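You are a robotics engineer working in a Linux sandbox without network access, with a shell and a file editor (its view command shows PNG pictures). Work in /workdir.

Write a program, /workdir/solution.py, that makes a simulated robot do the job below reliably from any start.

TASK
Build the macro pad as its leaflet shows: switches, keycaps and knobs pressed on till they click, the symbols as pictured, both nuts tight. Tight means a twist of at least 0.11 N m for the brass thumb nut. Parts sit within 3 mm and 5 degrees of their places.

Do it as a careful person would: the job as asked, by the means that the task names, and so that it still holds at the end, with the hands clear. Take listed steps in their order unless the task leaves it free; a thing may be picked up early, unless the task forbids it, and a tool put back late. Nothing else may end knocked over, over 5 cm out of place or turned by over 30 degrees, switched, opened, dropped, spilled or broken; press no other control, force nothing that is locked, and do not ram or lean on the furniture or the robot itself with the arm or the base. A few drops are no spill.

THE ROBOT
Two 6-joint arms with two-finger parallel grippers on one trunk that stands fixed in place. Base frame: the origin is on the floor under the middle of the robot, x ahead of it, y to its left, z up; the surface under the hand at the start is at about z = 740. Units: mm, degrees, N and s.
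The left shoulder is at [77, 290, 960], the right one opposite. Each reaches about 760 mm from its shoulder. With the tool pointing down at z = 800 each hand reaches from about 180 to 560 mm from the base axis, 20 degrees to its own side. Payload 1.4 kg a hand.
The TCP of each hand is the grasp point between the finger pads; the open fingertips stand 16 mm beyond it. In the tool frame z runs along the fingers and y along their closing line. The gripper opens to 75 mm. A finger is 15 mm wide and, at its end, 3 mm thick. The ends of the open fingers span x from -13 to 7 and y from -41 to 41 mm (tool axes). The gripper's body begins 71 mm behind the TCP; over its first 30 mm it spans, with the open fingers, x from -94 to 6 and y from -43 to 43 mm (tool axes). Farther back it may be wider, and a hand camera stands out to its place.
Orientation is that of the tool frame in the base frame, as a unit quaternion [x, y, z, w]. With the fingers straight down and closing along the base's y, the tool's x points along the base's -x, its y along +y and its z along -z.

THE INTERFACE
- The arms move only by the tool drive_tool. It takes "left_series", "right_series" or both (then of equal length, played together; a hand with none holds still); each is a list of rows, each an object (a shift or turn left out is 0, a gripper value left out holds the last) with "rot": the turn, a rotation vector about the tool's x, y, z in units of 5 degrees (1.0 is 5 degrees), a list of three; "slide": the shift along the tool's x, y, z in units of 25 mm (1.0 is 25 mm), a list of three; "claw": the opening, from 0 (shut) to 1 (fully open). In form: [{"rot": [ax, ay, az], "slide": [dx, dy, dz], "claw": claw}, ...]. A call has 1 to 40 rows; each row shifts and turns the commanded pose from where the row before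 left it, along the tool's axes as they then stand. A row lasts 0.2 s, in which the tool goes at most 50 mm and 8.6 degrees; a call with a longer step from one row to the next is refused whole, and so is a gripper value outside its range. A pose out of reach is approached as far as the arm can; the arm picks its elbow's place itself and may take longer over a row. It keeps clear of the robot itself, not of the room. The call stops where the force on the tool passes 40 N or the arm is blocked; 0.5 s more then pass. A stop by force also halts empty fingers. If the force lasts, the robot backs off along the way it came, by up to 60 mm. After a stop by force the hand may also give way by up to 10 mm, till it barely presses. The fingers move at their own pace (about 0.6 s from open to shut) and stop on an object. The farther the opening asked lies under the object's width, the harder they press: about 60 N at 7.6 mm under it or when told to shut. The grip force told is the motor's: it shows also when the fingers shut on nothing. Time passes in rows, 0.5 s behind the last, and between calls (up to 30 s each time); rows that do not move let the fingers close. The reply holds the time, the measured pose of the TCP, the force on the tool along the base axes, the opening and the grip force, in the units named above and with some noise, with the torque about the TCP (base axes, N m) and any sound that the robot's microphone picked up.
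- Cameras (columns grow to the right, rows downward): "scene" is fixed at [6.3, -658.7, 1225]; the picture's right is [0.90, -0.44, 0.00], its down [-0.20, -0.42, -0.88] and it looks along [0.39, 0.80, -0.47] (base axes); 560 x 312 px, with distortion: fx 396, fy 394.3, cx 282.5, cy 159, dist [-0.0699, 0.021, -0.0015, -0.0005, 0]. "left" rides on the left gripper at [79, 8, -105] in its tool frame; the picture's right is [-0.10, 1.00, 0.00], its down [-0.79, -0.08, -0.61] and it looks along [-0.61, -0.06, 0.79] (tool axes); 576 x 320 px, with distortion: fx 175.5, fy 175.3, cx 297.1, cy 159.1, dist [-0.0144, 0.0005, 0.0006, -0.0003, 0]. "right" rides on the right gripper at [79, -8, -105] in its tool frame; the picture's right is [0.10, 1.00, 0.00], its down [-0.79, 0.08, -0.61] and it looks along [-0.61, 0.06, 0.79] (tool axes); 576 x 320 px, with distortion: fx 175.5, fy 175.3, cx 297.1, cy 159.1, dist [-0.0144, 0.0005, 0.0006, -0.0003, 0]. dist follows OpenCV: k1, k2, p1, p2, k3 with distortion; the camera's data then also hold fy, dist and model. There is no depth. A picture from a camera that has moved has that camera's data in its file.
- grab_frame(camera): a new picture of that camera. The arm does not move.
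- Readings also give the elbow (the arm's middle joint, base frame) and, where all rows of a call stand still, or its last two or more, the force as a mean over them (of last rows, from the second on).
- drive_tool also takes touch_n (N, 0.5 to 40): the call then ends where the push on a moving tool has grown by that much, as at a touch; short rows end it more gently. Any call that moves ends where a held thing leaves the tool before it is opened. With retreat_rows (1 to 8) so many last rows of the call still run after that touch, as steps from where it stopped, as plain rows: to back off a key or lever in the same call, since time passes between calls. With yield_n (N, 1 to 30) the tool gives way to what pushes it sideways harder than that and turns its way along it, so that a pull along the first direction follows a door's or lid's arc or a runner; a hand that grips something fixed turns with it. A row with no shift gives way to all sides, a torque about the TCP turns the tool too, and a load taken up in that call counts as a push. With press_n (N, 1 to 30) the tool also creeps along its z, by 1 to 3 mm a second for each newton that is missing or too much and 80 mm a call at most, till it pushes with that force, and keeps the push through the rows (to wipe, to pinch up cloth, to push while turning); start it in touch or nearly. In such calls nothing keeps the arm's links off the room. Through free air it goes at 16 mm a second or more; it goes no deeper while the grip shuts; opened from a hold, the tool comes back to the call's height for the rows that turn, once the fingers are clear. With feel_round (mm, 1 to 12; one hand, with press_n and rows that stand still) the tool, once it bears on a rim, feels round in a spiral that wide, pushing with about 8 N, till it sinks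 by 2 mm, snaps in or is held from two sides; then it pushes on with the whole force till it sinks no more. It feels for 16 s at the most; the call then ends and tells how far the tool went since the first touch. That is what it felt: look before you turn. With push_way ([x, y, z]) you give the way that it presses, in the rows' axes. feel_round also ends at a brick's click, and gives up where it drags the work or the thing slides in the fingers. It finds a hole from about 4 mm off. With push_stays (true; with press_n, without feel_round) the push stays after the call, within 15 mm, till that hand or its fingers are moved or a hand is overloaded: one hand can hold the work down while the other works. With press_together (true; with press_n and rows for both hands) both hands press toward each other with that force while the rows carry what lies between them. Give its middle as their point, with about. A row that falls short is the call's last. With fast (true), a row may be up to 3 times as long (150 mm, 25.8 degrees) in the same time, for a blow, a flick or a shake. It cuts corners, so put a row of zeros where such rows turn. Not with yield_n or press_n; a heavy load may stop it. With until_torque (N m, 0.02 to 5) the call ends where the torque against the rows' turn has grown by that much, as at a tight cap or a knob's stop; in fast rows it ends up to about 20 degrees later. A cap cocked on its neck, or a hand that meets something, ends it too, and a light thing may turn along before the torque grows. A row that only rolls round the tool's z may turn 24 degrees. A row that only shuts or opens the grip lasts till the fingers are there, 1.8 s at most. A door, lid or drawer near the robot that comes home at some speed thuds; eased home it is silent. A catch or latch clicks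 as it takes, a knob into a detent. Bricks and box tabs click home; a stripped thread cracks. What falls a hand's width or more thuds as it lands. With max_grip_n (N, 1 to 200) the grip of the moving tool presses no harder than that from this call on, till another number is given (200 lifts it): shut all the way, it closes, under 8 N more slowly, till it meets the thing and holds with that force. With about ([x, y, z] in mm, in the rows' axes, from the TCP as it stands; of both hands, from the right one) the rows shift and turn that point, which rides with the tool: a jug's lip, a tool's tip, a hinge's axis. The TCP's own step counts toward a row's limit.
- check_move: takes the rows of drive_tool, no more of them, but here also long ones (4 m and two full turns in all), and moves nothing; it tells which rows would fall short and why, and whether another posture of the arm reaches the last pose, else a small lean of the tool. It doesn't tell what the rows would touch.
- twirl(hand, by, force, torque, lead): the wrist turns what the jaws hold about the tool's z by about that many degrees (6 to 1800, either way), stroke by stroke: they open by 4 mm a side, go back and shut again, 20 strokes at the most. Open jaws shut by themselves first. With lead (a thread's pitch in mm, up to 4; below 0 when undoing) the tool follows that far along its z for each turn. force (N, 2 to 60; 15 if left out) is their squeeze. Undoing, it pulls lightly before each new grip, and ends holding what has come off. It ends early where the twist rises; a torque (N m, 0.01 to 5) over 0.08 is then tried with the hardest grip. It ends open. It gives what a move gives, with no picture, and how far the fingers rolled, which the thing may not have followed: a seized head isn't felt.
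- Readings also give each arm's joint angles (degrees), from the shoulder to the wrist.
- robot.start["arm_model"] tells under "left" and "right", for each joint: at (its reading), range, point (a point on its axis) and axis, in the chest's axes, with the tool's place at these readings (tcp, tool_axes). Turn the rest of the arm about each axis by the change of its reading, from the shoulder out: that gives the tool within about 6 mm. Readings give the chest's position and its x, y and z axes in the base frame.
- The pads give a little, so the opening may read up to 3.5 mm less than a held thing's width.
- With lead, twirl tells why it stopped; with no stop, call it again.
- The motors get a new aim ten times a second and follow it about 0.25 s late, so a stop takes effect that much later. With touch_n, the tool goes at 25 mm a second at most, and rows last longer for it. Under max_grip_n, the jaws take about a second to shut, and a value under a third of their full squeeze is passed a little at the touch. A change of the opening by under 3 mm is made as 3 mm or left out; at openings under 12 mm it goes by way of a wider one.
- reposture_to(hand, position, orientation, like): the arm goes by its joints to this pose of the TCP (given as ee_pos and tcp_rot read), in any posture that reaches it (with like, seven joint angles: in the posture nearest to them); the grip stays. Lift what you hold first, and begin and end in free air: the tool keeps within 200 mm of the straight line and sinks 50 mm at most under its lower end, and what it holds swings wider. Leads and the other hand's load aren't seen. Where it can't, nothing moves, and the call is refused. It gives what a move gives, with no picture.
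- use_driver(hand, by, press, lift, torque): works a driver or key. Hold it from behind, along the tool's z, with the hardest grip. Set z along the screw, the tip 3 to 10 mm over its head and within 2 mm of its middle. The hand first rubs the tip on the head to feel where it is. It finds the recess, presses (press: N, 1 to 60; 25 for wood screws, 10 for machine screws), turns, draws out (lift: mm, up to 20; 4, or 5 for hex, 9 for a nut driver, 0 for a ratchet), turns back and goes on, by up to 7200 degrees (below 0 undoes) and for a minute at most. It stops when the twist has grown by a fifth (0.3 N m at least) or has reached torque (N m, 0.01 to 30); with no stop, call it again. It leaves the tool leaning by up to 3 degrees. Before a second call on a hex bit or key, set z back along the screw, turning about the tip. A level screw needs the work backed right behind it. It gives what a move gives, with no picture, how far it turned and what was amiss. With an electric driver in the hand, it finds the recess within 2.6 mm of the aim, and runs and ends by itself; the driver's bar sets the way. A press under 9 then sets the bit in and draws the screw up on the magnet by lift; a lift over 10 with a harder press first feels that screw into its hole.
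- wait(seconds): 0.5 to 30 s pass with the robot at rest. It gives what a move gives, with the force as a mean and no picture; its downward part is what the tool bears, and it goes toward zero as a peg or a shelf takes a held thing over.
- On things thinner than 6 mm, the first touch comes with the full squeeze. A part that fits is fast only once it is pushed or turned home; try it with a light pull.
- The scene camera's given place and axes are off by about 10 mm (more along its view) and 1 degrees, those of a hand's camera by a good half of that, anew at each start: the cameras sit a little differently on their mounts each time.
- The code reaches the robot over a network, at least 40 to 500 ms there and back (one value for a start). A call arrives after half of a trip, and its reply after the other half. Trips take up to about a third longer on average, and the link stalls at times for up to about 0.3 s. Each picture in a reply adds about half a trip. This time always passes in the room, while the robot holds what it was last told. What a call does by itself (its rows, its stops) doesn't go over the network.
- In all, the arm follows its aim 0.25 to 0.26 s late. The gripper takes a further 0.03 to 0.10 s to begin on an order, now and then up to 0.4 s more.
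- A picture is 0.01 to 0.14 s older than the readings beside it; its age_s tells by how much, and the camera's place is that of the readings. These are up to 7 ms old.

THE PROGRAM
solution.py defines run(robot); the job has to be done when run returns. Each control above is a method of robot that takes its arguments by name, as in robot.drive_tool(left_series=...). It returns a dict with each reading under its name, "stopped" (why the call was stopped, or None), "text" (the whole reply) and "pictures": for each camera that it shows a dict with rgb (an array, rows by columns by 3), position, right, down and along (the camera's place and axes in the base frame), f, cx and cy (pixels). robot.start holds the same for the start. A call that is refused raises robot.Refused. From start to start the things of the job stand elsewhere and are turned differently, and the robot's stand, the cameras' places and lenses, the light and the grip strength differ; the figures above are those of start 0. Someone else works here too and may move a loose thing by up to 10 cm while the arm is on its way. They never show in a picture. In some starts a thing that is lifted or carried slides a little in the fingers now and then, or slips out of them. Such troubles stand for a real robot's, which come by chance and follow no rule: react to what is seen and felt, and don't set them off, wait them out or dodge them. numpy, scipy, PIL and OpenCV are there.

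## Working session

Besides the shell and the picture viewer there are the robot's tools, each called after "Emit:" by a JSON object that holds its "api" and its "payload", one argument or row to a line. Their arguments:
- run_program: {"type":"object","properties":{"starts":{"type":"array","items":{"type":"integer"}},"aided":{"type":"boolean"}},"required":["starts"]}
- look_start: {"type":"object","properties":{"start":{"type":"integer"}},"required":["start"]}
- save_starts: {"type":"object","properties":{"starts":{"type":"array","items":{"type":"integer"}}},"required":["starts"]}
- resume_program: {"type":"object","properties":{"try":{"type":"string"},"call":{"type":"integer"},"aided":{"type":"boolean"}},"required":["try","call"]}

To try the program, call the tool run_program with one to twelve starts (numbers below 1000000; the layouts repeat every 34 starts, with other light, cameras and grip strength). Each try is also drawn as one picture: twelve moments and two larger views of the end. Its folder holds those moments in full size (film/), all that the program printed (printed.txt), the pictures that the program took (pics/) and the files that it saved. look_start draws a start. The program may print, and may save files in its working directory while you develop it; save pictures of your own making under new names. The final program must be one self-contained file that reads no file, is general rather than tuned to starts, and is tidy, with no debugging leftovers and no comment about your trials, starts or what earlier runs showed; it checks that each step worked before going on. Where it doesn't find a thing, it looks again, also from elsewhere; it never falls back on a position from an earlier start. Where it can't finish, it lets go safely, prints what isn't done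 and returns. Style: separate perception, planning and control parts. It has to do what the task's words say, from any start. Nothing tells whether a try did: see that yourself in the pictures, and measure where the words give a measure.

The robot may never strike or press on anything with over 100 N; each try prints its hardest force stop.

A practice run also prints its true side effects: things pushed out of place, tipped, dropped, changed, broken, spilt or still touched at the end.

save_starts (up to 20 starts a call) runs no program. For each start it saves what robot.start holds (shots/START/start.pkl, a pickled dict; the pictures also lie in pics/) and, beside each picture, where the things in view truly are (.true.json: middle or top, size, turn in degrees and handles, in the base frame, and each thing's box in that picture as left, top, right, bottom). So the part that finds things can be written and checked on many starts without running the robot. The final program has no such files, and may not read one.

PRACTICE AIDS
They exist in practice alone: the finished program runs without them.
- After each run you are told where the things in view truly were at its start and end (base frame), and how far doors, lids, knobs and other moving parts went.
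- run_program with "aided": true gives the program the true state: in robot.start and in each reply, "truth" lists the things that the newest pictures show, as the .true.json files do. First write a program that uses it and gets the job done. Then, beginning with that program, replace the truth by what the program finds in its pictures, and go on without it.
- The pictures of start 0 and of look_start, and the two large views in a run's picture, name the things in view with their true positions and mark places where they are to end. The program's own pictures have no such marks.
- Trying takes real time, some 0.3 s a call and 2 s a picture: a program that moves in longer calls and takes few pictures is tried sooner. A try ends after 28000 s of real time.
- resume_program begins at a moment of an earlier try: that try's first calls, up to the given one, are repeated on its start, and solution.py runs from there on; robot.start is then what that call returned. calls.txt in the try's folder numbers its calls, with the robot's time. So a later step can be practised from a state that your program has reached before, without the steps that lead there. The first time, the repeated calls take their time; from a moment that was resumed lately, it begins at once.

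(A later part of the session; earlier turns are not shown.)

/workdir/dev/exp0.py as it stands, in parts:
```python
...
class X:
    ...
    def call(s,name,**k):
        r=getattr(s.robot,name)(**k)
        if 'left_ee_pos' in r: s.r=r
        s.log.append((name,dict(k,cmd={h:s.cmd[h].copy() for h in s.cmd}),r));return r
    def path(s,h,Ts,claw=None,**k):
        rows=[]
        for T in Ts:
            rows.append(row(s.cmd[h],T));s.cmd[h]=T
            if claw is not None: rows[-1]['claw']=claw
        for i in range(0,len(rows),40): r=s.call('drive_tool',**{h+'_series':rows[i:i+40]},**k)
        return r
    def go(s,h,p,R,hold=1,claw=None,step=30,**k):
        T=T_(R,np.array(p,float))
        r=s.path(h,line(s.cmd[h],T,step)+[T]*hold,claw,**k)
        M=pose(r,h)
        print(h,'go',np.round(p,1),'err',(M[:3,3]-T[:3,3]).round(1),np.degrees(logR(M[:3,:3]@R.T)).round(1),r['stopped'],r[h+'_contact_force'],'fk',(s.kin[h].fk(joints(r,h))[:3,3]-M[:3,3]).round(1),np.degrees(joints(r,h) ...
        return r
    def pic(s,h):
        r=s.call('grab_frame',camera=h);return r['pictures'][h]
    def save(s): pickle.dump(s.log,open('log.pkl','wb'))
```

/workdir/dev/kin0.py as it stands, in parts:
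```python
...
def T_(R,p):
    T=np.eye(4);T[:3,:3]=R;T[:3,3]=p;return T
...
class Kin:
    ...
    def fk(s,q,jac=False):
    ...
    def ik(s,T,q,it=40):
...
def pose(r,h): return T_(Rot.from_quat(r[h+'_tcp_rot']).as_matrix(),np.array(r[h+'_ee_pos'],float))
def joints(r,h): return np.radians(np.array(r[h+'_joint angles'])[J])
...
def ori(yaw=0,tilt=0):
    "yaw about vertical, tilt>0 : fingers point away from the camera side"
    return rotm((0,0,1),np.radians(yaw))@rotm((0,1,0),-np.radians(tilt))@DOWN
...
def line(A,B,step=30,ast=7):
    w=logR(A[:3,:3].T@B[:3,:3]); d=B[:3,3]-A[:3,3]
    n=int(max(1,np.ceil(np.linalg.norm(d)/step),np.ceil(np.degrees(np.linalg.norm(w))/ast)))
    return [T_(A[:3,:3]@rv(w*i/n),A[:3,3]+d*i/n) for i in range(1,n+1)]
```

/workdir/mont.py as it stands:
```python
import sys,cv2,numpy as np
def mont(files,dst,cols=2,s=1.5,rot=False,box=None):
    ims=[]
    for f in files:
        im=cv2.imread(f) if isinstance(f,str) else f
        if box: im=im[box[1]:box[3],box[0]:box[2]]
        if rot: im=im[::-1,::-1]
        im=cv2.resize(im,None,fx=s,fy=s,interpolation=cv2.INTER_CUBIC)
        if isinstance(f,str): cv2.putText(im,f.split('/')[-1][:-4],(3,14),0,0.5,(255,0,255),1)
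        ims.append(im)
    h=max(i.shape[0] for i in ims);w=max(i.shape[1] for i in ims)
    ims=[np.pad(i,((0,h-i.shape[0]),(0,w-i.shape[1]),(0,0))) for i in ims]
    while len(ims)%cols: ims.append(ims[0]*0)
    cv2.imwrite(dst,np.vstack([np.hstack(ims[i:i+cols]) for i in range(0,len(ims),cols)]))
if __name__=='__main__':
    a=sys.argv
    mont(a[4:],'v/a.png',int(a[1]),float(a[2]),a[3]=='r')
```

```bash
cd /workdir; head -16 runs/005_start0/printed.txt; python3 - <<'E'
import pickle
L=pickle.load(open('/workdir/runs/005_start0/log.pkl','rb'))
for n,k,r in L[1:22]:
    if n=='drive_tool': print([l for l in r['text'].split('\n') if not l.startswith(('left_','right_','chest','truth'))], [a for a in r if a not in L[0][2]])
E
```

```text
left go [300 330 950] err [-1.5 -1.2  1.6] [0.8 0.5 0.1] None [2.5, -0.5, 1.2] fk [-0.2 -0.3 -0.2] [ -5.   3. 108.  69.  91.  -5.]
right go [ 500 -100  950] err [2.  1.9 7.6] [ 0.9 -0.4 -0.5] None [0.3, -0.5, 1.8] fk [-0.1  0.  -0.2] [ 30.  17. 101.  16. 113.  21.]
right go [650 -90 860] err [-0.7  1.9  9.9] [ 0.3 -0.9 -0.5] None [-7.7, -3.4, -0.1] fk [ 0.2 -0.4 -0.3] [ 23.  53.  64.  14. 108.  16.]
right go [650 -60 850] err [-1.1 -4.8  3.6] [-0.3 -0.  -0.1] None [-12.8, -6.6, -1.7] fk [0.1 0.2 0.2] [ 25.  63.  47.  28. 108.  18.]
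right go [ 650 -110  850] err [-2.3  0.1 -5.2] [-0.3  0.6 -0.4] None [8.0, 3.9, -0.7] fk [-0.2  0.4 -0.5] [ 21.  57.  59.  22. 105.  15.]
right go [650  30 850] err [  4.  -49.2  11.8] [ 0.7 -1.4  0.3] None [-6.0, -3.2, 1.8] fk [ 0.1  0.1 -0.2] [ 29.  76.  19.  42. 110.  21.]
right go [685  30 920] err [ -49.9  -57.9 -107. ] [-2.8 10.1  0.2] stopped in row 2 (right hand): the arm was blocked; the commanded pose is now the measured one [-4.3, -2.6, -0.1] fk [ 0.  -0.1  0. ] [ 29.  80.  18.  46. 110.  21.]
right go [685 -90 920] err [-41.4  58.3 -92.2] [-1.3  7.8  0.3] stopped in row 2 (right hand): the force on the tool passed its limit at 40 N (the readings are from after the stop); the commanded pose is now the measured one [-7.6, -3.4, 0.4] fk [-0.4  0.5 -0.4] [ 28.  75.  27.  40. 109.  21.]
right go [ 450 -100  900] err [-43.   53.7 -63.6] [-3.2 10.   0.2] None [9.0, 6.5, 0.1] fk [-0.5  0.1 -0.3] [34. 51. 64. 67. 93. 34.]
right go [500 -20 830] err [-45.2  52.2 -21.1] [-0.3  6.6  0.4] None [-8.1, -8.5, 5.6] fk [-0.1 -0.1 -0.1] [39. 72. 29. 72. 95. 38.]
right go [500  60 830] err [-42.7 -27.8 -47.1] [-2.   7.3  1.5] stopped in row 2 (right hand): the force on the tool passed its limit at 40 N (the readings are from after the stop); the commanded pose is now the measured one [-12.9, -8.4, 11.4] fk [-0.1  0.4 -0.4] [39. 82. 15. 78. 96. 37.]
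right go [490 -20 810] err [-53.6  35.4 -54.5] [-4.9  8.8  1.1] stopped in row 3 (right hand): the force on the tool passed its limit at 40 N (the readings are from after the stop); the commanded pose is now the measured one [-5.3, -3.0, -3.0] fk [-0.1  0.2 -0.4] [38. 89.  8. 85. 94. 37.]
right go [520 -40 830] err [-50.8  39.5 -58.8] [-4.4  9.   1.6] None [-2.5, -1.8, -3.8] fk [0.1 0.5 0.1] [36. 86. 10. 81. 97. 33.]
right go [ 420 -262  790] err [ 81.1  85.5 -73.6] [-3.2  7.   4. ] stopped in row 10 (right hand): the arm was blocked; the commanded pose is now the measured one [-5.4, -1.2, 0.4] fk [-0.1 -0.3 -0.1] [15. 98.  0. 90. 92. 11.]
right go [ 480 -262  790] err [ 12.5  82.4 -88.8] [-3.8  9.8  4. ] None [-6.0, -2.0, -2.6] fk [-0.1 -0.   0. ] [15. 96.  8. 86. 92. 11.]
right go [ 490 -220  790] err [ 29.5  47.9 -60.3] [-2.4  3.2  4. ] stopped in row 2 (right hand): the arm was blocked; the commanded pose is now the measured one [5.0, 1.8, 1.8] fk [0.3 0.4 0.3] [15. 92.  8. 84. 92. 11.]
['clock: 2.2', "left joints allow a turn about the tool's z of: [120.0, -130.0]"] ["left joints allow a turn about the tool's z of"]
['clock: 4.6', "right joints allow a turn about the tool's z of: [100.0, -140.0]"] ["right joints allow a turn about the tool's z of"]
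['clock: 6.5', "right joints allow a turn about the tool's z of: [100.0, -130.0]"] ["right joints allow a turn about the tool's z of"]
['clock: 7.8', "right joints allow a turn about the tool's z of: [100.0, -140.0]"] ["right joints allow a turn about the tool's z of"]
['clock: 9.1', "right joints allow a turn about the tool's z of: [100.0, -130.0]"] ["right joints allow a turn about the tool's z of"]
['clock: 10.6', 'right hand out of reach, approached as far as the arm can: row 4 (row 4: the arm is stretched; short by 22.0 mm and 0.0 degrees)', "right joints allow a turn about the tool's z of: [10.0, 0.0]"] ['right hand out of reach, approached as far as the arm can', "right joints allow a turn about the tool's z of"]
['clock: 12.0', 'right hand out of reach, approached as far as the arm can: row 1 (row 1: the arm is stretched; short by 23.0 mm and 1.0 degrees)', "right joints allow a turn about the tool's z of: [90.0, 0.0]", 'stops so far: 1', 'stopped in row 2 (right hand): the arm was blocked; the commanded pose is now the measured one'] ['right hand out of reach, approached as far as the arm can', "right joints allow a turn about the tool's z of", 'stops so far', 'stopped in row 2 (right hand)']
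['clock: 13.1', "right joints allow a turn about the tool's z of: [90.0, -10.0]", 'stops so far: 2, the hardest at 40 N', 'stopped in row 2 (right hand): the force on the tool passed its limit at 40 N (the readings are from after the stop); the commanded pose is now the measured one'] ["right joints allow a turn about the tool's z of", 'stops so far', 'stopped in row 2 (right hand)']
['clock: 15.6', "right joints allow a turn about the tool's z of: [80.0, -160.0]", 'stops so far: 2, the hardest at 40 N'] ["right joints allow a turn about the tool's z of", 'stops so far']
['clock: 17.4', "right joints allow a turn about the tool's z of: [80.0, -10.0]", 'stops so far: 2, the hardest at 40 N'] ["right joints allow a turn about the tool's z of", 'stops so far']
['clock: 19.5', "right hand out of reach, approached as far as the arm can: row 1 (row 1: the arm can't take that pose from this posture; short by 18.0 mm and 0.0 degrees)", "right joints allow a turn about the tool's z of: [80.0, 0.0]", 'stops so far: 3, the hardest at 40 N', 'stopped in row 2 (right hand): the force on the tool passed its limit at 40 N (the readings are from after the stop); the commanded pose is now the measured one'] ['right hand out of reach, approached as far as the arm can', "right joints allow a turn about the tool's z of", 'stops so far', 'stopped in row 2 (right hand)']
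['clock: 20.8', "right joints allow a turn about the tool's z of: [0.0, 0.0]", 'stops so far: 4, the hardest at 40 N', 'stopped in row 3 (right hand): the force on the tool passed its limit at 40 N (the readings are from after the stop); the commanded pose is now the measured one'] ["right joints allow a turn about the tool's z of", 'stops so far', 'stopped in row 3 (right hand)']
```

View /workdir/runs/005_start0/film.png

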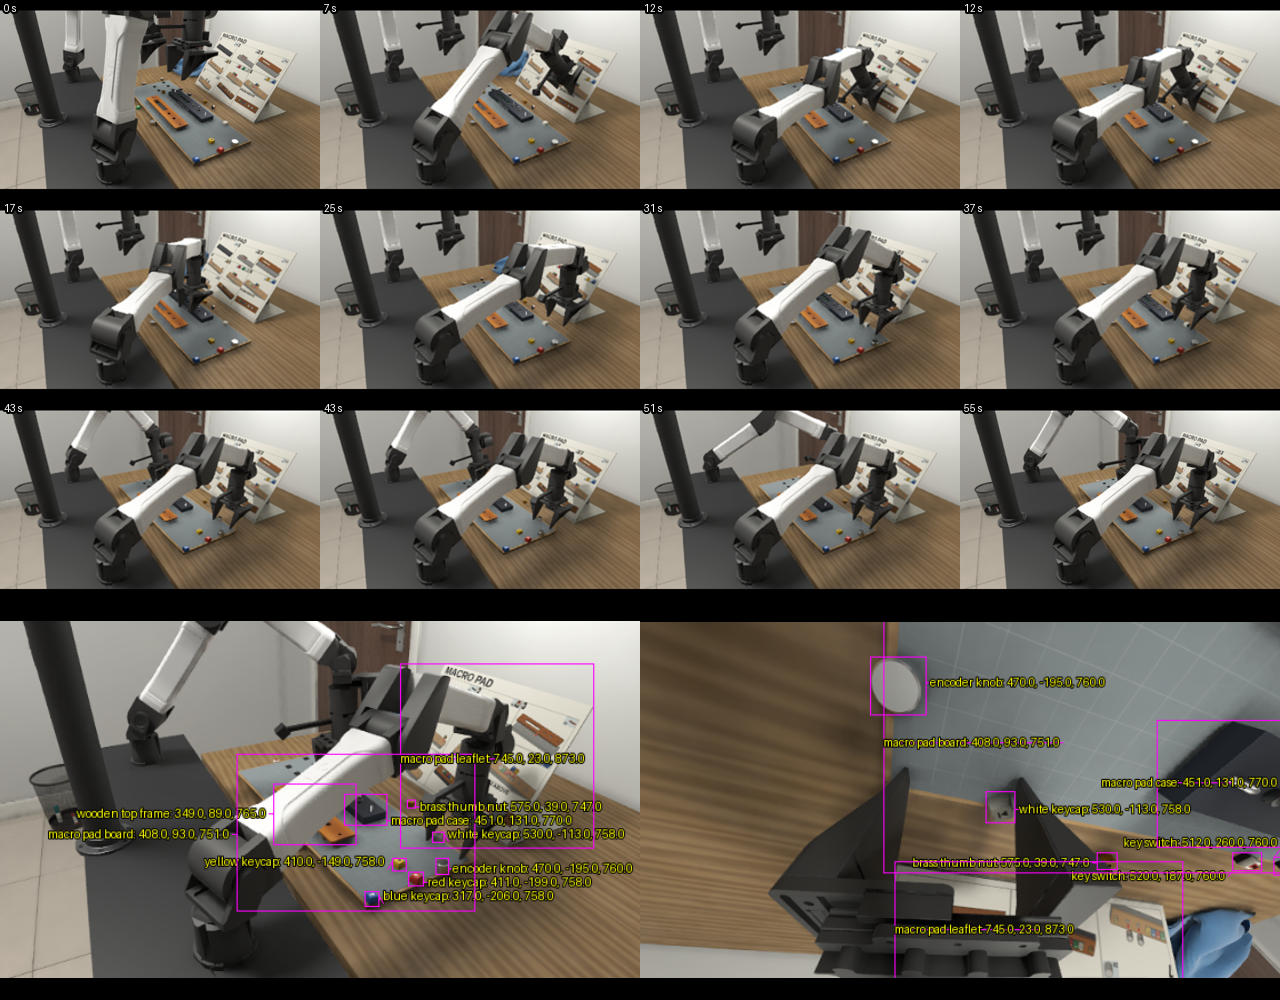

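```bash
cd /workdir; python3 - <<'E'
import pickle,sys
sys.path.insert(0,'dev')
from kin0 import *
np.set_printoptions(suppress=True,precision=2,linewidth=160)
L=pickle.load(open('/workdir/runs/005_start0/log.pkl','rb'))
K={h:Kin(L[0][2],h) for h in('left','right')}
for i,(n,k,r) in enumerate(L[1:]):
    if n!='drive_tool':continue
    h='left' if 'left_series' in k else 'right'
    if h=='right' and i>9: continue
    q=joints(r,h); q,_=K[h].ik(pose(r,h),q); qc,e=K[h].ik(k['cmd'][h],q)
    T,Jm,P=K[h].fk(q,True); Jm[:3]/=1000
    tau=Jm.T@np.r_[r[h+'_contact_force'],r[h+'_wrist_torque']]
    print(h,np.degrees(q-qc),tau,np.degrees(qc[2]).round(1),round(e,1))
k=K['left'];print(k.pt,k.ax)
E
python3 mont.py 2 1.6 r $(ls runs/005_start0/pics/*right.png | head -5 | tail -4)
```

```text
left [ 0.68 -0.04 -0.24  0.66  0.84  0.8 ] [ 0.18 -0.24 -0.86 -0.48 -0.08  0.03] 108.0 0.0
right [ 0.01 -0.21 -1.23  0.95 -0.01  0.79] [-0.31 -0.82 -0.68 -0.24  0.13  0.04] 102.2 0.0
right [ 0.31 -1.25  0.59 -0.17  0.61  0.51] [-0.44  0.68  1.99  1.46  0.31 -0.06] 63.7 0.0
right [-0.3  -1.22  1.56 -0.33  0.11 -0.34] [-0.86  2.51  3.86  3.08  0.41 -0.3 ] 45.1 0.0
right [0.18 0.4  0.09 0.27 0.46 0.36] [ 0.73 -0.56 -1.98 -1.67 -0.32  0.2 ] 58.9 0.0
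right [-4.31  1.21 -5.38  1.72 -2.92 -3.63] [-0.15 -0.59  0.32  1.02  0.16 -0.13] 24.9 22.5
left [ 0.05 -0.84  1.57  0.36  0.55  0.06] [ 0.09  0.75  1.97  1.46 -0.03 -0.08] 83.3 0.0
left [ 0.4  -1.15  1.43 -0.26  0.58  0.74] [-0.09  0.63  1.6   1.44  0.03 -0.02] 56.5 0.0
left [  4.07   0.13  -1.07  -5.16 -13.62   5.15] [ 5.05 -0.38 -2.17 -1.76 -2.4   0.71] 98.4 0.0
left [  3.06  -0.45   1.17   5.63 -13.4    3.23] [ 5.02  1.51  3.74  2.74 -2.1   0.4 ] 76.2 0.0
left [-0.02 -0.49  1.37 -0.32 -0.04 -0.09] [-0.67  0.77  1.81  1.48  0.2  -0.24] 64.8 0.0
left [-0.29 -0.35  0.84  0.04  0.61  0.33] [ 0.01 -0.33 -0.39 -0.25  0.05  0.04] 45.4 0.0
left [ 0.6   1.32 -0.83  1.06  0.73 -0.08] [ 0.09 -0.34 -1.42 -1.03 -0.06  0.06] 107.6 0.0
left [ 0.64 -0.32  0.75  0.1   0.76  0.07] [-0.24  0.77  2.08  1.53  0.18 -0.21] 82.0 0.0
[[  60.   300.1  919.1]
 [  77.3  290.1  960. ]
 [ 132.1  258.4 1216.3]
 [ 350.5  132.1 1213.3]
 [ 383.7  112.9 1138.7]
 [ 349.2  133.2 1104.1]] [[ 0.    0.   -1.  ]
 [ 0.5   0.87  0.  ]
 [ 0.5   0.87  0.  ]
 [ 0.5   0.87  0.  ]
 [ 0.87 -0.5  -0.02]
 [ 0.01 -0.01  1.  ]]
```

View /workdir/v/a.png

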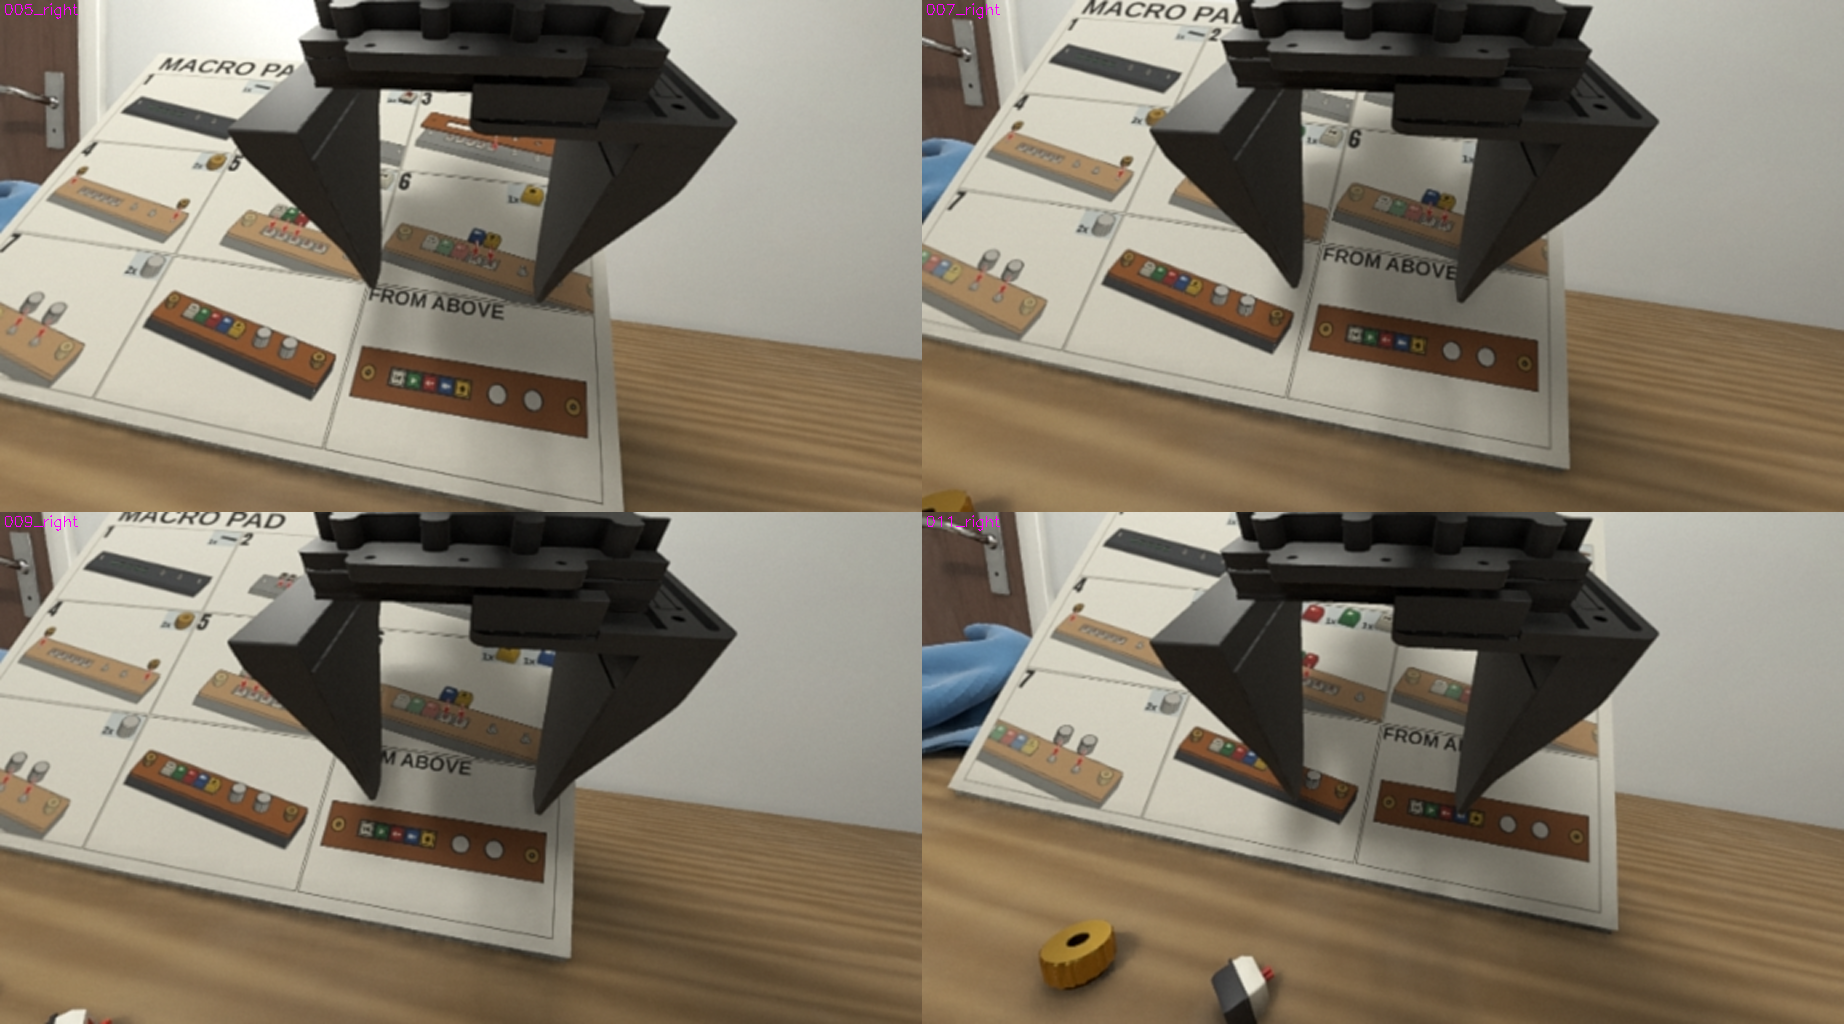

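```bash
cd /workdir; python3 - <<'E'
import cv2,numpy as np
out=[]
for f,q in [('005',[(361,346),(587,381),(588,438),(349,396)]),('007',[(1317-922,305),(1538-922,337),(1539-922,391),(1308-922,350)]),('009',[(334,801-512),(547,834-512),(544,882-512),(320,844-512)])]:
    im=cv2.imread(f'runs/005_start0/pics/{f}_right.png')[::-1,::-1]
    H=cv2.getPerspectiveTransform(np.float32(q)/1.6-0.2,np.float32([(0,0),(266,0),(266,56),(0,56)])*6+20)
    out.append(cv2.warpPerspective(im,H,(1640,380),flags=cv2.INTER_LANCZOS4))
cv2.imwrite('v/a.png',cv2.convertScaleAbs(np.vstack(out),alpha=1.5))
E
```

```text
(no output)
```

View /workdir/v/a.png

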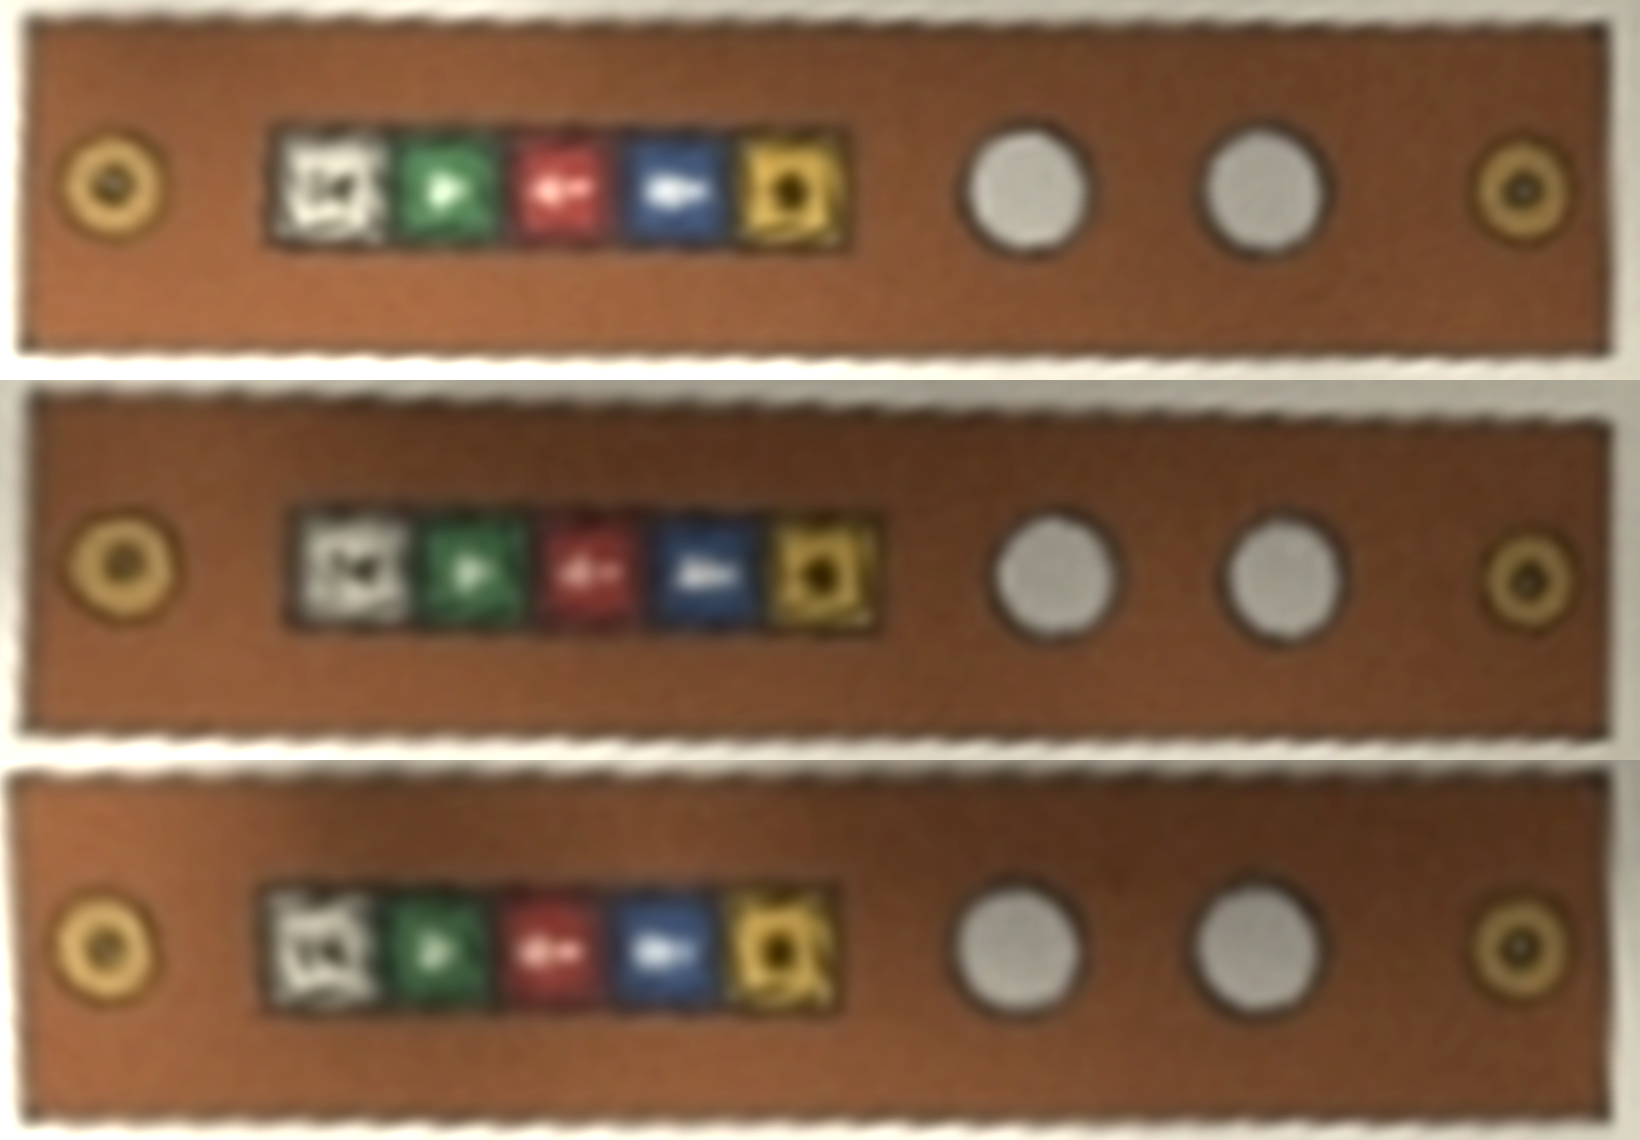

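```bash
cd /workdir; python3 - <<'E'
s=open('dev/exp0.py').read()
s=s.replace("""        for i in range(0,len(rows),40): r=s.call('drive_tool',**{h+'_series':rows[i:i+40]},**k)
""","""        for i in range(0,len(rows),40):
            r=s.call('drive_tool',**{h+'_series':rows[i:i+40]},**k)
            if r['stopped'] or 'out of reach' in r['text']:
                print('!!',s.notes(r)); s.cmd[h]=pose(r,h); break
""")
s=s.replace("""        T=T_(R,np.array(p,float))
""","""        T=T_(R,np.array(p,float))
        q=joints(s.r,h)
        for U in line(s.cmd[h],T,step):
            q,e=s.kin[h].ik(U,q)
            if e>0.5 or q[2]<np.radians(28): print('unreachable',p,e,np.degrees(q).round());return None
""")
s+="""    def notes(s,r): return [l for l in r['text'].split('\\n') if not l.startswith(('left_','right_','chest','truth','clock')) and 'joints allow' not in l]
"""
open('dev/exp0.py','w').write(s)
E
cat > solution.py <<'E'
import sys; sys.path.insert(0,'/workdir/dev')
from exp0 import *
def run(robot):
    x=X(robot)
    x.go('left',[300,330,950],ori())
    h='right'
    def look(p,yaw,t):
        c=x.cmd[h]
        if c[2,3]<835: x.go(h,[c[0,3],c[1,3],835],c[:3,:3],hold=0)
        if p[2]<835: x.go(h,[p[0],p[1],835],ori(yaw,t),hold=0)
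        if x.go(h,p,ori(yaw,t)): x.pic(h)
    for p,yaw,t in [([400,-100,900],0,0),([500,-20,830],0,15),([490,-40,830],30,10),([470,-40,830],70,10),([413,-262,790],0,0),([470,-262,795],0,0),([470,-210,790],0,0),([380,-262,790],0,0),([545,-150,790],20,20),([560,-140,790],20,20),([590,-19,790],20,35),([420,0,820],0,0),([350,-8,800],0,0)]:
        look(p,yaw,t)
    x.go(h,[350,-8,900],ori())
    x.go(h,[300,-300,950],ori())
    h='left'
    for p,yaw,t in [([441,193,795],0,0),([500,193,795],0,0),([409,356,785],0,0),([470,356,785],0,0),([500,80,830],0,15),([530,80,830],-20,20),([480,80,820],-70,10),([340,131,800],0,0),([400,100,830],0,0)]:
        look(p,yaw,t)
    x.go(h,[350,131,850],ori())
    for c in (0.6,0.4,0.25,0.1,0):
        x.go(h,[350,131,850],ori(),claw=c,hold=4); x.pic(h)
    x.save()
E
```

```text
(no output)
```

Emit:
{"api": "run_program", "payload": {
  "starts": [0]
}}

```text
start 0: the program ran to its end; ended at 97 s after 98 calls; force stops 0; side effects: none; picture: runs/006_start0/film.png
truly, at the start (base frame, mm): wooden top frame middle [365.0, 30.0, 765.0], turned -90.0 degrees; key switch middle [409.0, 356.0, 748.0], turned 29.0 degrees; key switch middle [577.0, -19.0, 748.0], turned -131.0 degrees; key switch middle [542.0, 119.0, 760.0], turned -9.0 degrees; key switch middle [537.0, 192.0, 760.0], turned -103.0 degrees; key switch middle [522.0, 368.0, 748.0], turned 133.0 degrees; brass thumb nut middle [575.0, 39.0, 747.0], turned 72.0 degrees; brass thumb nut middle [441.0, 193.0, 759.0], turned 86.0 degrees; white keycap middle [528.0, -151.0, 758.0], turned 97.0 degrees; green keycap middle [287.0, 131.0, 746.0], turned -126.0 degrees; red keycap middle [413.0, -262.0, 758.0], turned -76.0 degrees; blue keycap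 middle [319.0, -263.0, 758.0], turned 172.0 degrees; yellow keycap middle [415.0, -212.0, 758.0], turned 95.0 degrees; encoder knob middle [292.0, -8.0, 748.0], turned 4.0 degrees; encoder knob middle [474.0, -260.0, 760.0], turned -106.0 degrees; macro pad board middle [425.0, 30.0, 751.0], turned -90.0 degrees
truly, at the end (base frame, mm): wooden top frame middle [365.0, 30.0, 765.0], turned -90.0 degrees; key switch middle [409.0, 356.0, 748.0], turned 29.0 degrees; key switch middle [577.0, -19.0, 748.0], turned -131.0 degrees; key switch middle [542.0, 119.0, 760.0], turned -9.0 degrees; key switch middle [537.0, 192.0, 760.0], turned -103.0 degrees; key switch middle [522.0, 368.0, 748.0], turned 133.0 degrees; brass thumb nut middle [575.0, 39.0, 747.0], turned 72.0 degrees; brass thumb nut middle [441.0, 193.0, 759.0], turned 86.0 degrees; white keycap middle [528.0, -151.0, 758.0], turned 97.0 degrees; green keycap middle [287.0, 131.0, 746.0], turned -126.0 degrees; red keycap middle [413.0, -262.0, 758.0], turned -76.0 degrees; blue keycap middle [319.0, -263.0, 758.0], turned 172.0 degrees; yellow keycap middle [415.0, -212.0, 758.0], turned 95.0 degrees; encoder knob middle [292.0, -8.0, 748.0], turned 4.0 degrees; encoder knob middle [474.0, -260.0, 760.0], turned -106.0 degrees; macro pad board middle [425.0, 30.0, 751.0], turned -90.0 degrees
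1] [26. 50. 64. 52. 96. 25.]
left go [500  80 830] err [1.2 1.4 9.4] [-0.8 -0.6 -0.3] None [0.6, 0.2, 1.5] fk [ 0.   0.4 -0.2] [26. 50. 64. 52. 96. 25.]
left go [500.  80. 835.] err [-0.3  2.1  4.5] [-0.6 -0.2 -0.2] None [-4.1, 2.5, -0.7] fk [0.1 0.4 0. ] [26. 50. 64. 52. 96. 25.]
left go [530  80 835] err [-2.5  0.5  3.9] [0.5 0.  0.2] None [-1.4, 0.6, 0.7] fk [-0.2 -0.2 -0.1] [26. 52. 62. 47. 92.  5.]
left go [530  80 830] err [ 1.8 -1.7  7.5] [ 0.1 -0.8  0.1] None [-5.5, 2.3, 0.9] fk [-0.   0.9  0.1] [25. 52. 62. 46. 92.  5.]
left go [530.  80. 835.] err [ 1.6 -1.3  3. ] [ 0.1 -0.8  0.1] None [1.0, -1.8, -0.3] fk [-0.2  0.7 -0.5] [25. 52. 62. 46. 92.  5.]
left go [480  80 835] err [ 1.9  3.1 -2.6] [ 0.4 -0.1  0.8] None [2.8, -1.8, -0.2] fk [ 0.2 -0.1  0.2] [ 29.  52.  62.  58.  84. -40.]
left go [480  80 820] err [4.5 1.2 7.9] [ 0.  -0.9  0.8] None [1.1, -0.4, 1.0] fk [ 0.1  0.4 -0.1] [ 29.  52.  63.  56.  84. -40.]
left go [480.  80. 835.] err [-0.8  3.9 -4.7] [0.8 0.5 0.8] None [1.1, -0.5, -1.4] fk [-0.2  0.7 -0.3] [ 29.  52.  63.  58.  84. -40.]
left go [340 131 835] err [-1.  -3.7 -5. ] [-0.2  0.7 -0.7] None [2.5, -1.2, -0.4] fk [0.2 0.2 0.1] [ 28.  29. 104.  48.  89.  27.]
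left go [340 131 800] err [ 0.6 -3.9  4.2] [-0.8 -0.2 -0.5] None [-0.1, -0.2, 0.9] fk [-0.2  0.3 -0.2] [ 28.  31. 107.  42.  89.  27.]
left go [340. 131. 835.] err [-4.5 -0.6 -5.1] [-0.1  1.1 -0.5] None [-0.4, -0.4, -3.0] fk [ 0.  -0.4  0.1] [ 28.  28. 104.  48.  89.  27.]
left go [400 100 835] err [-4.6 -2.9  1.7] [-0.7 -0.1 -0.5] None [-7.0, 4.1, 0.3] fk [-0.5 -0.2 -0.3] [28. 40. 83. 56. 89. 28.]
left go [400 100 830] err [-3.9 -2.5  2.5] [-0.5  0.3 -0.3] None [-4.4, 1.8, 0.1] fk [-0.   0.4  0.1] [28. 41. 82. 56. 89. 28.]
left go [350 131 850] err [-0.7 -3.1 -4.4] [-0.2  0.7  0. ] None [3.1, -3.1, -0.1] fk [-0.2  0.1 -0.2] [27. 29. 99. 52. 90. 27.]
left go [350 131 850] err [-0.7 -3.1 -4.4] [-0.2  0.8  0.1] None [3.0, -1.2, -0.6] fk [-0.2  0.1 -0.2] [27. 29. 99. 52. 90. 27.]
left go [350 131 850] err [-0.8 -3.  -4.4] [-0.2  0.8  0.1] None [2.6, -1.5, -1.1] fk [-0.1 -0.  -0.2] [27. 29. 99. 52. 90. 27.]
left go [350 131 850] err [-0.8 -2.9 -4.4] [-0.2  0.8  0.1] None [2.4, -1.6, -0.2] fk [-0.1 -0.1 -0.2] [27. 29. 99. 52. 90. 27.]
left go [350 131 850] err [-0.8 -2.8 -4.4] [-0.2  0.8  0.1] None [3.4, -1.8, -0.7] fk [ 0.2  0.3 -0.2] [27. 29. 99. 52. 90. 27.]
left go [350 131 850] err [-0.9 -2.7 -4.4] [-0.2  0.8  0.1] None [3.6, -1.0, 0.3] fk [0.5 0.1 0.4] [27. 29. 99. 52. 90. 27.]
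```

```bash
cd /workdir; grep -E "unreach|!!" runs/006_start0/printed.txt; python3 mont.py 2 1.65 r $(ls runs/006_start0/pics/*right.png | sed -n '2,9p')
```

```text
(no output)
```

View /workdir/v/a.png

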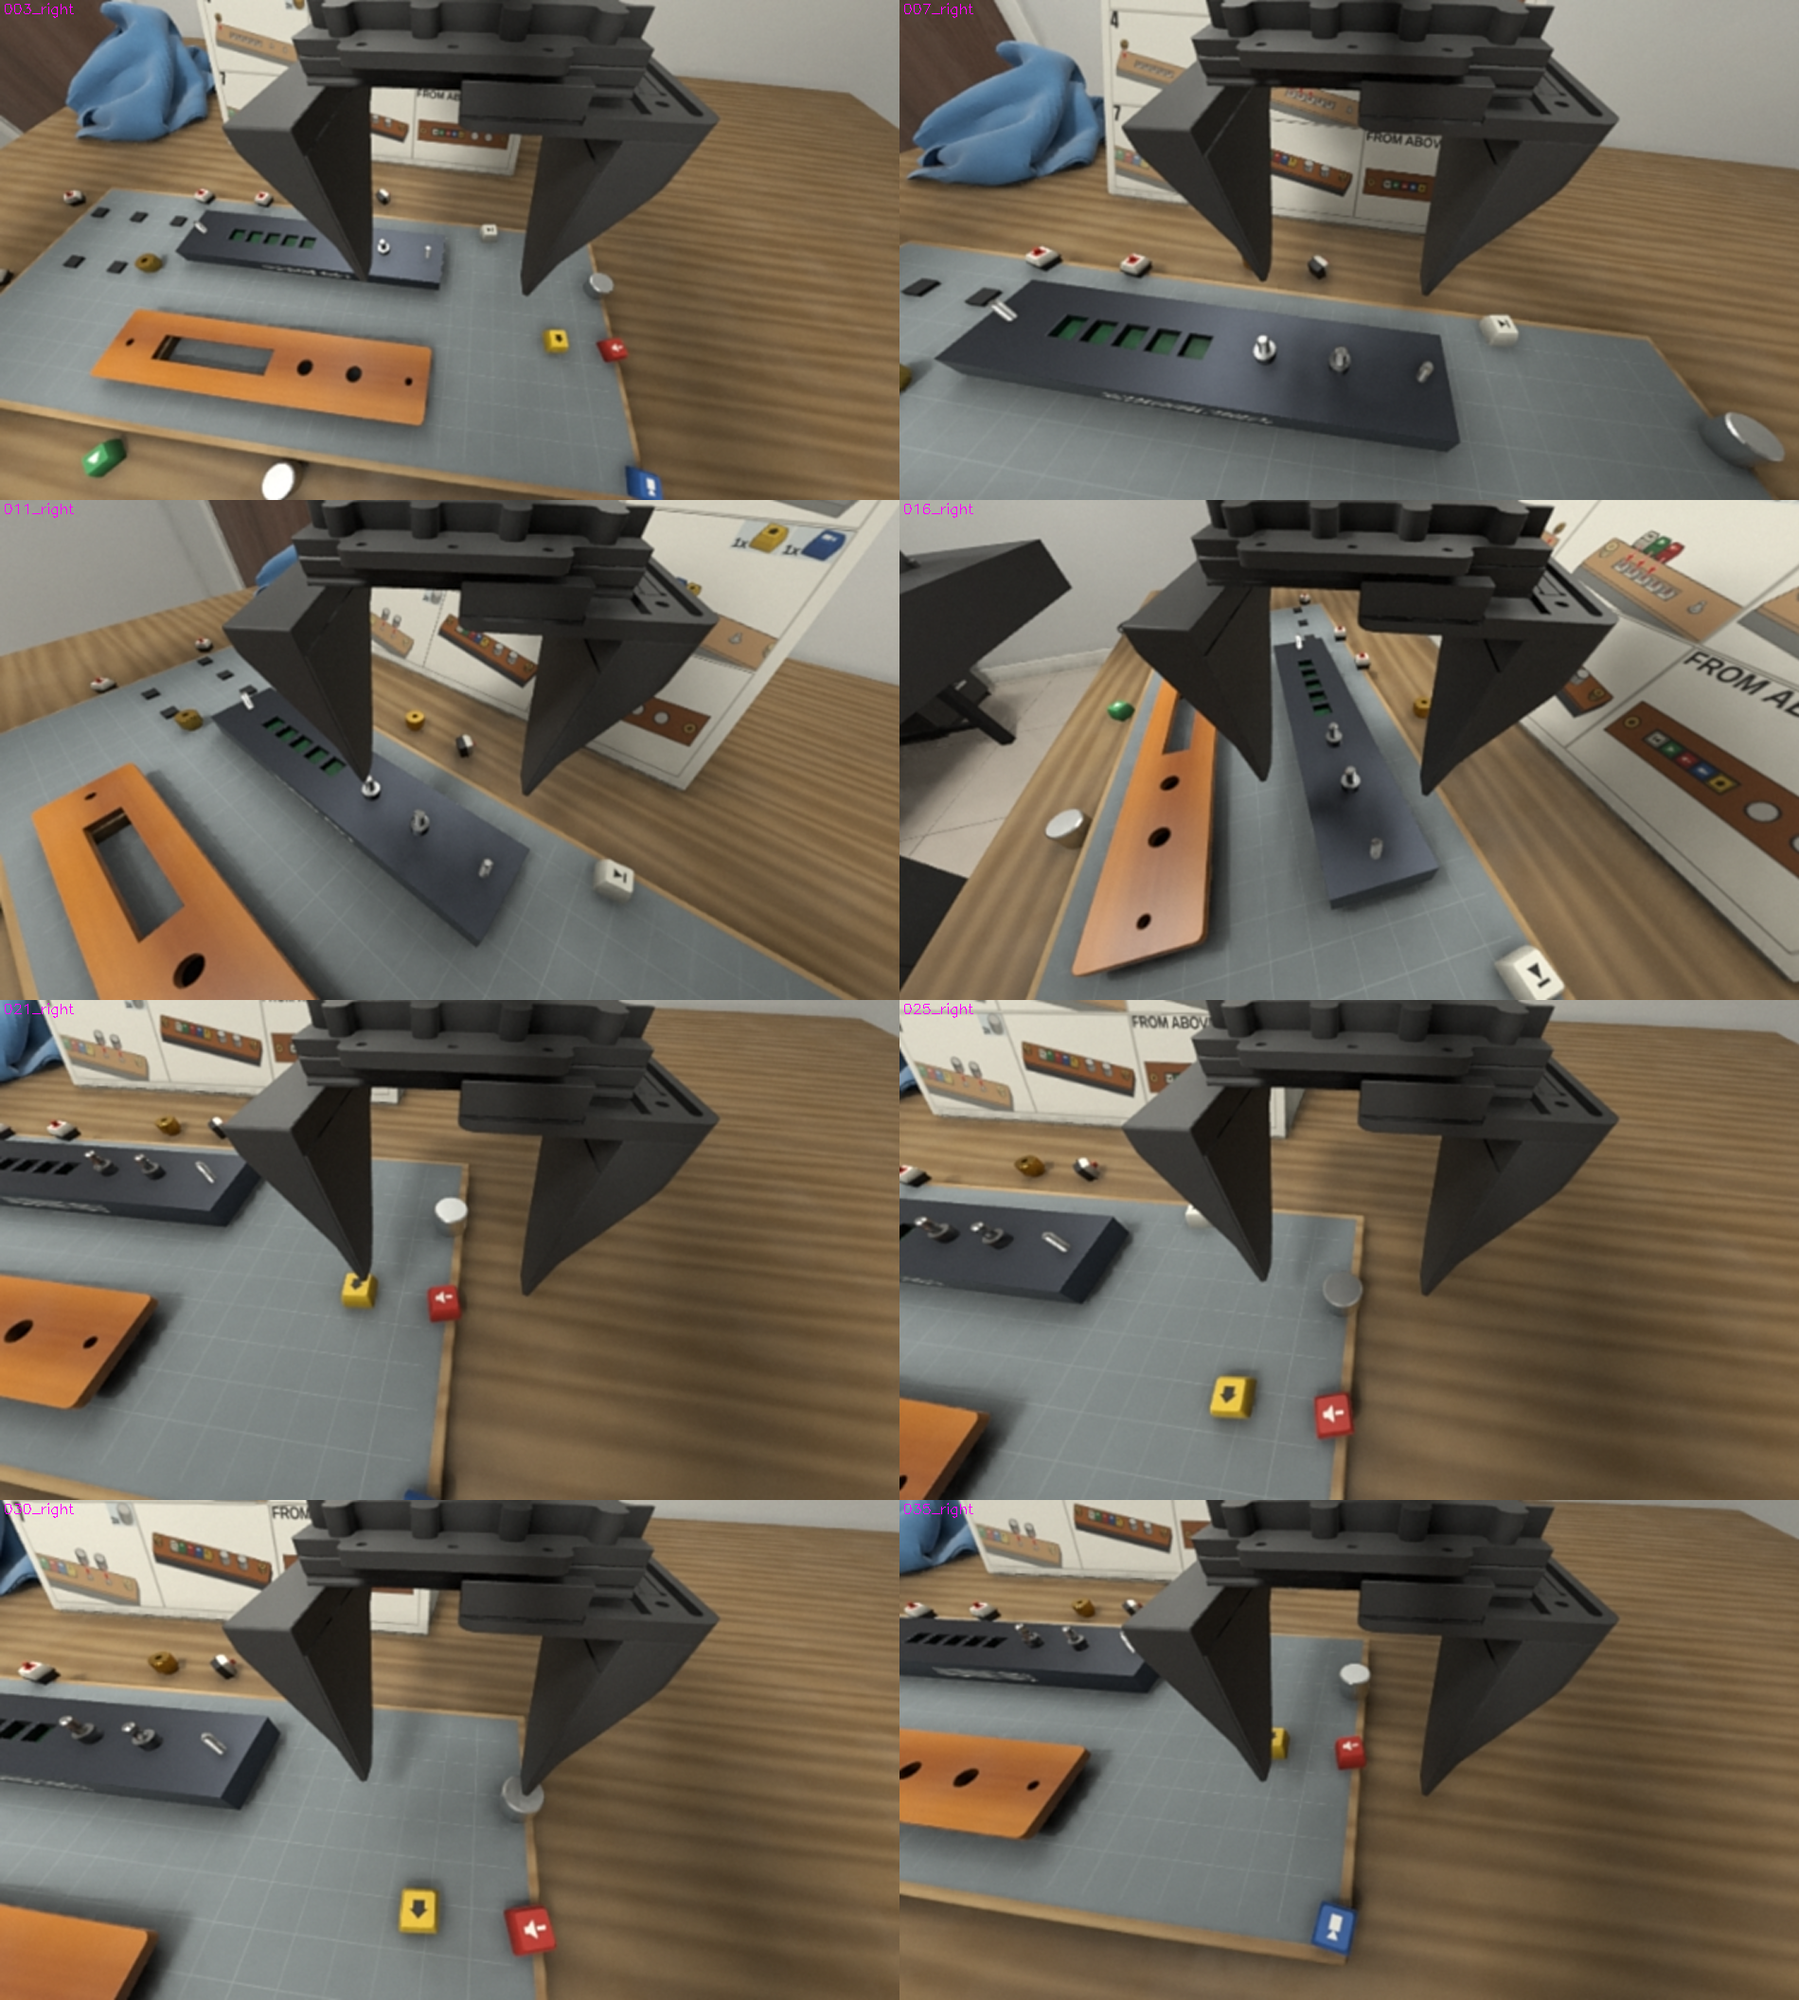

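```bash
cd /workdir; ls runs/006_start0/pics/*.png | tr '\n' ' ' | sed 's/runs.006_start0.pics.//g'; python3 mont.py 3 1.1 r $(ls runs/006_start0/pics/*right.png | sed -n '10,14p') $(ls runs/006_start0/pics/*left.png | sed -n '2,10p;13p')
```

```text
000_left.png 000_right.png 000_scene.png 003_right.png 007_right.png 011_right.png 016_right.png 021_right.png 025_right.png 030_right.png 035_right.png 039_right.png 044_right.png 049_right.png 053_right.png 058_right.png 064_left.png 069_left.png 074_left.png 078_left.png 083_left.png 087_left.png 092_left.png 097_left.png 101_left.png 105_left.png 107_left.png 109_left.png 112_left.png 114_left.png 
```

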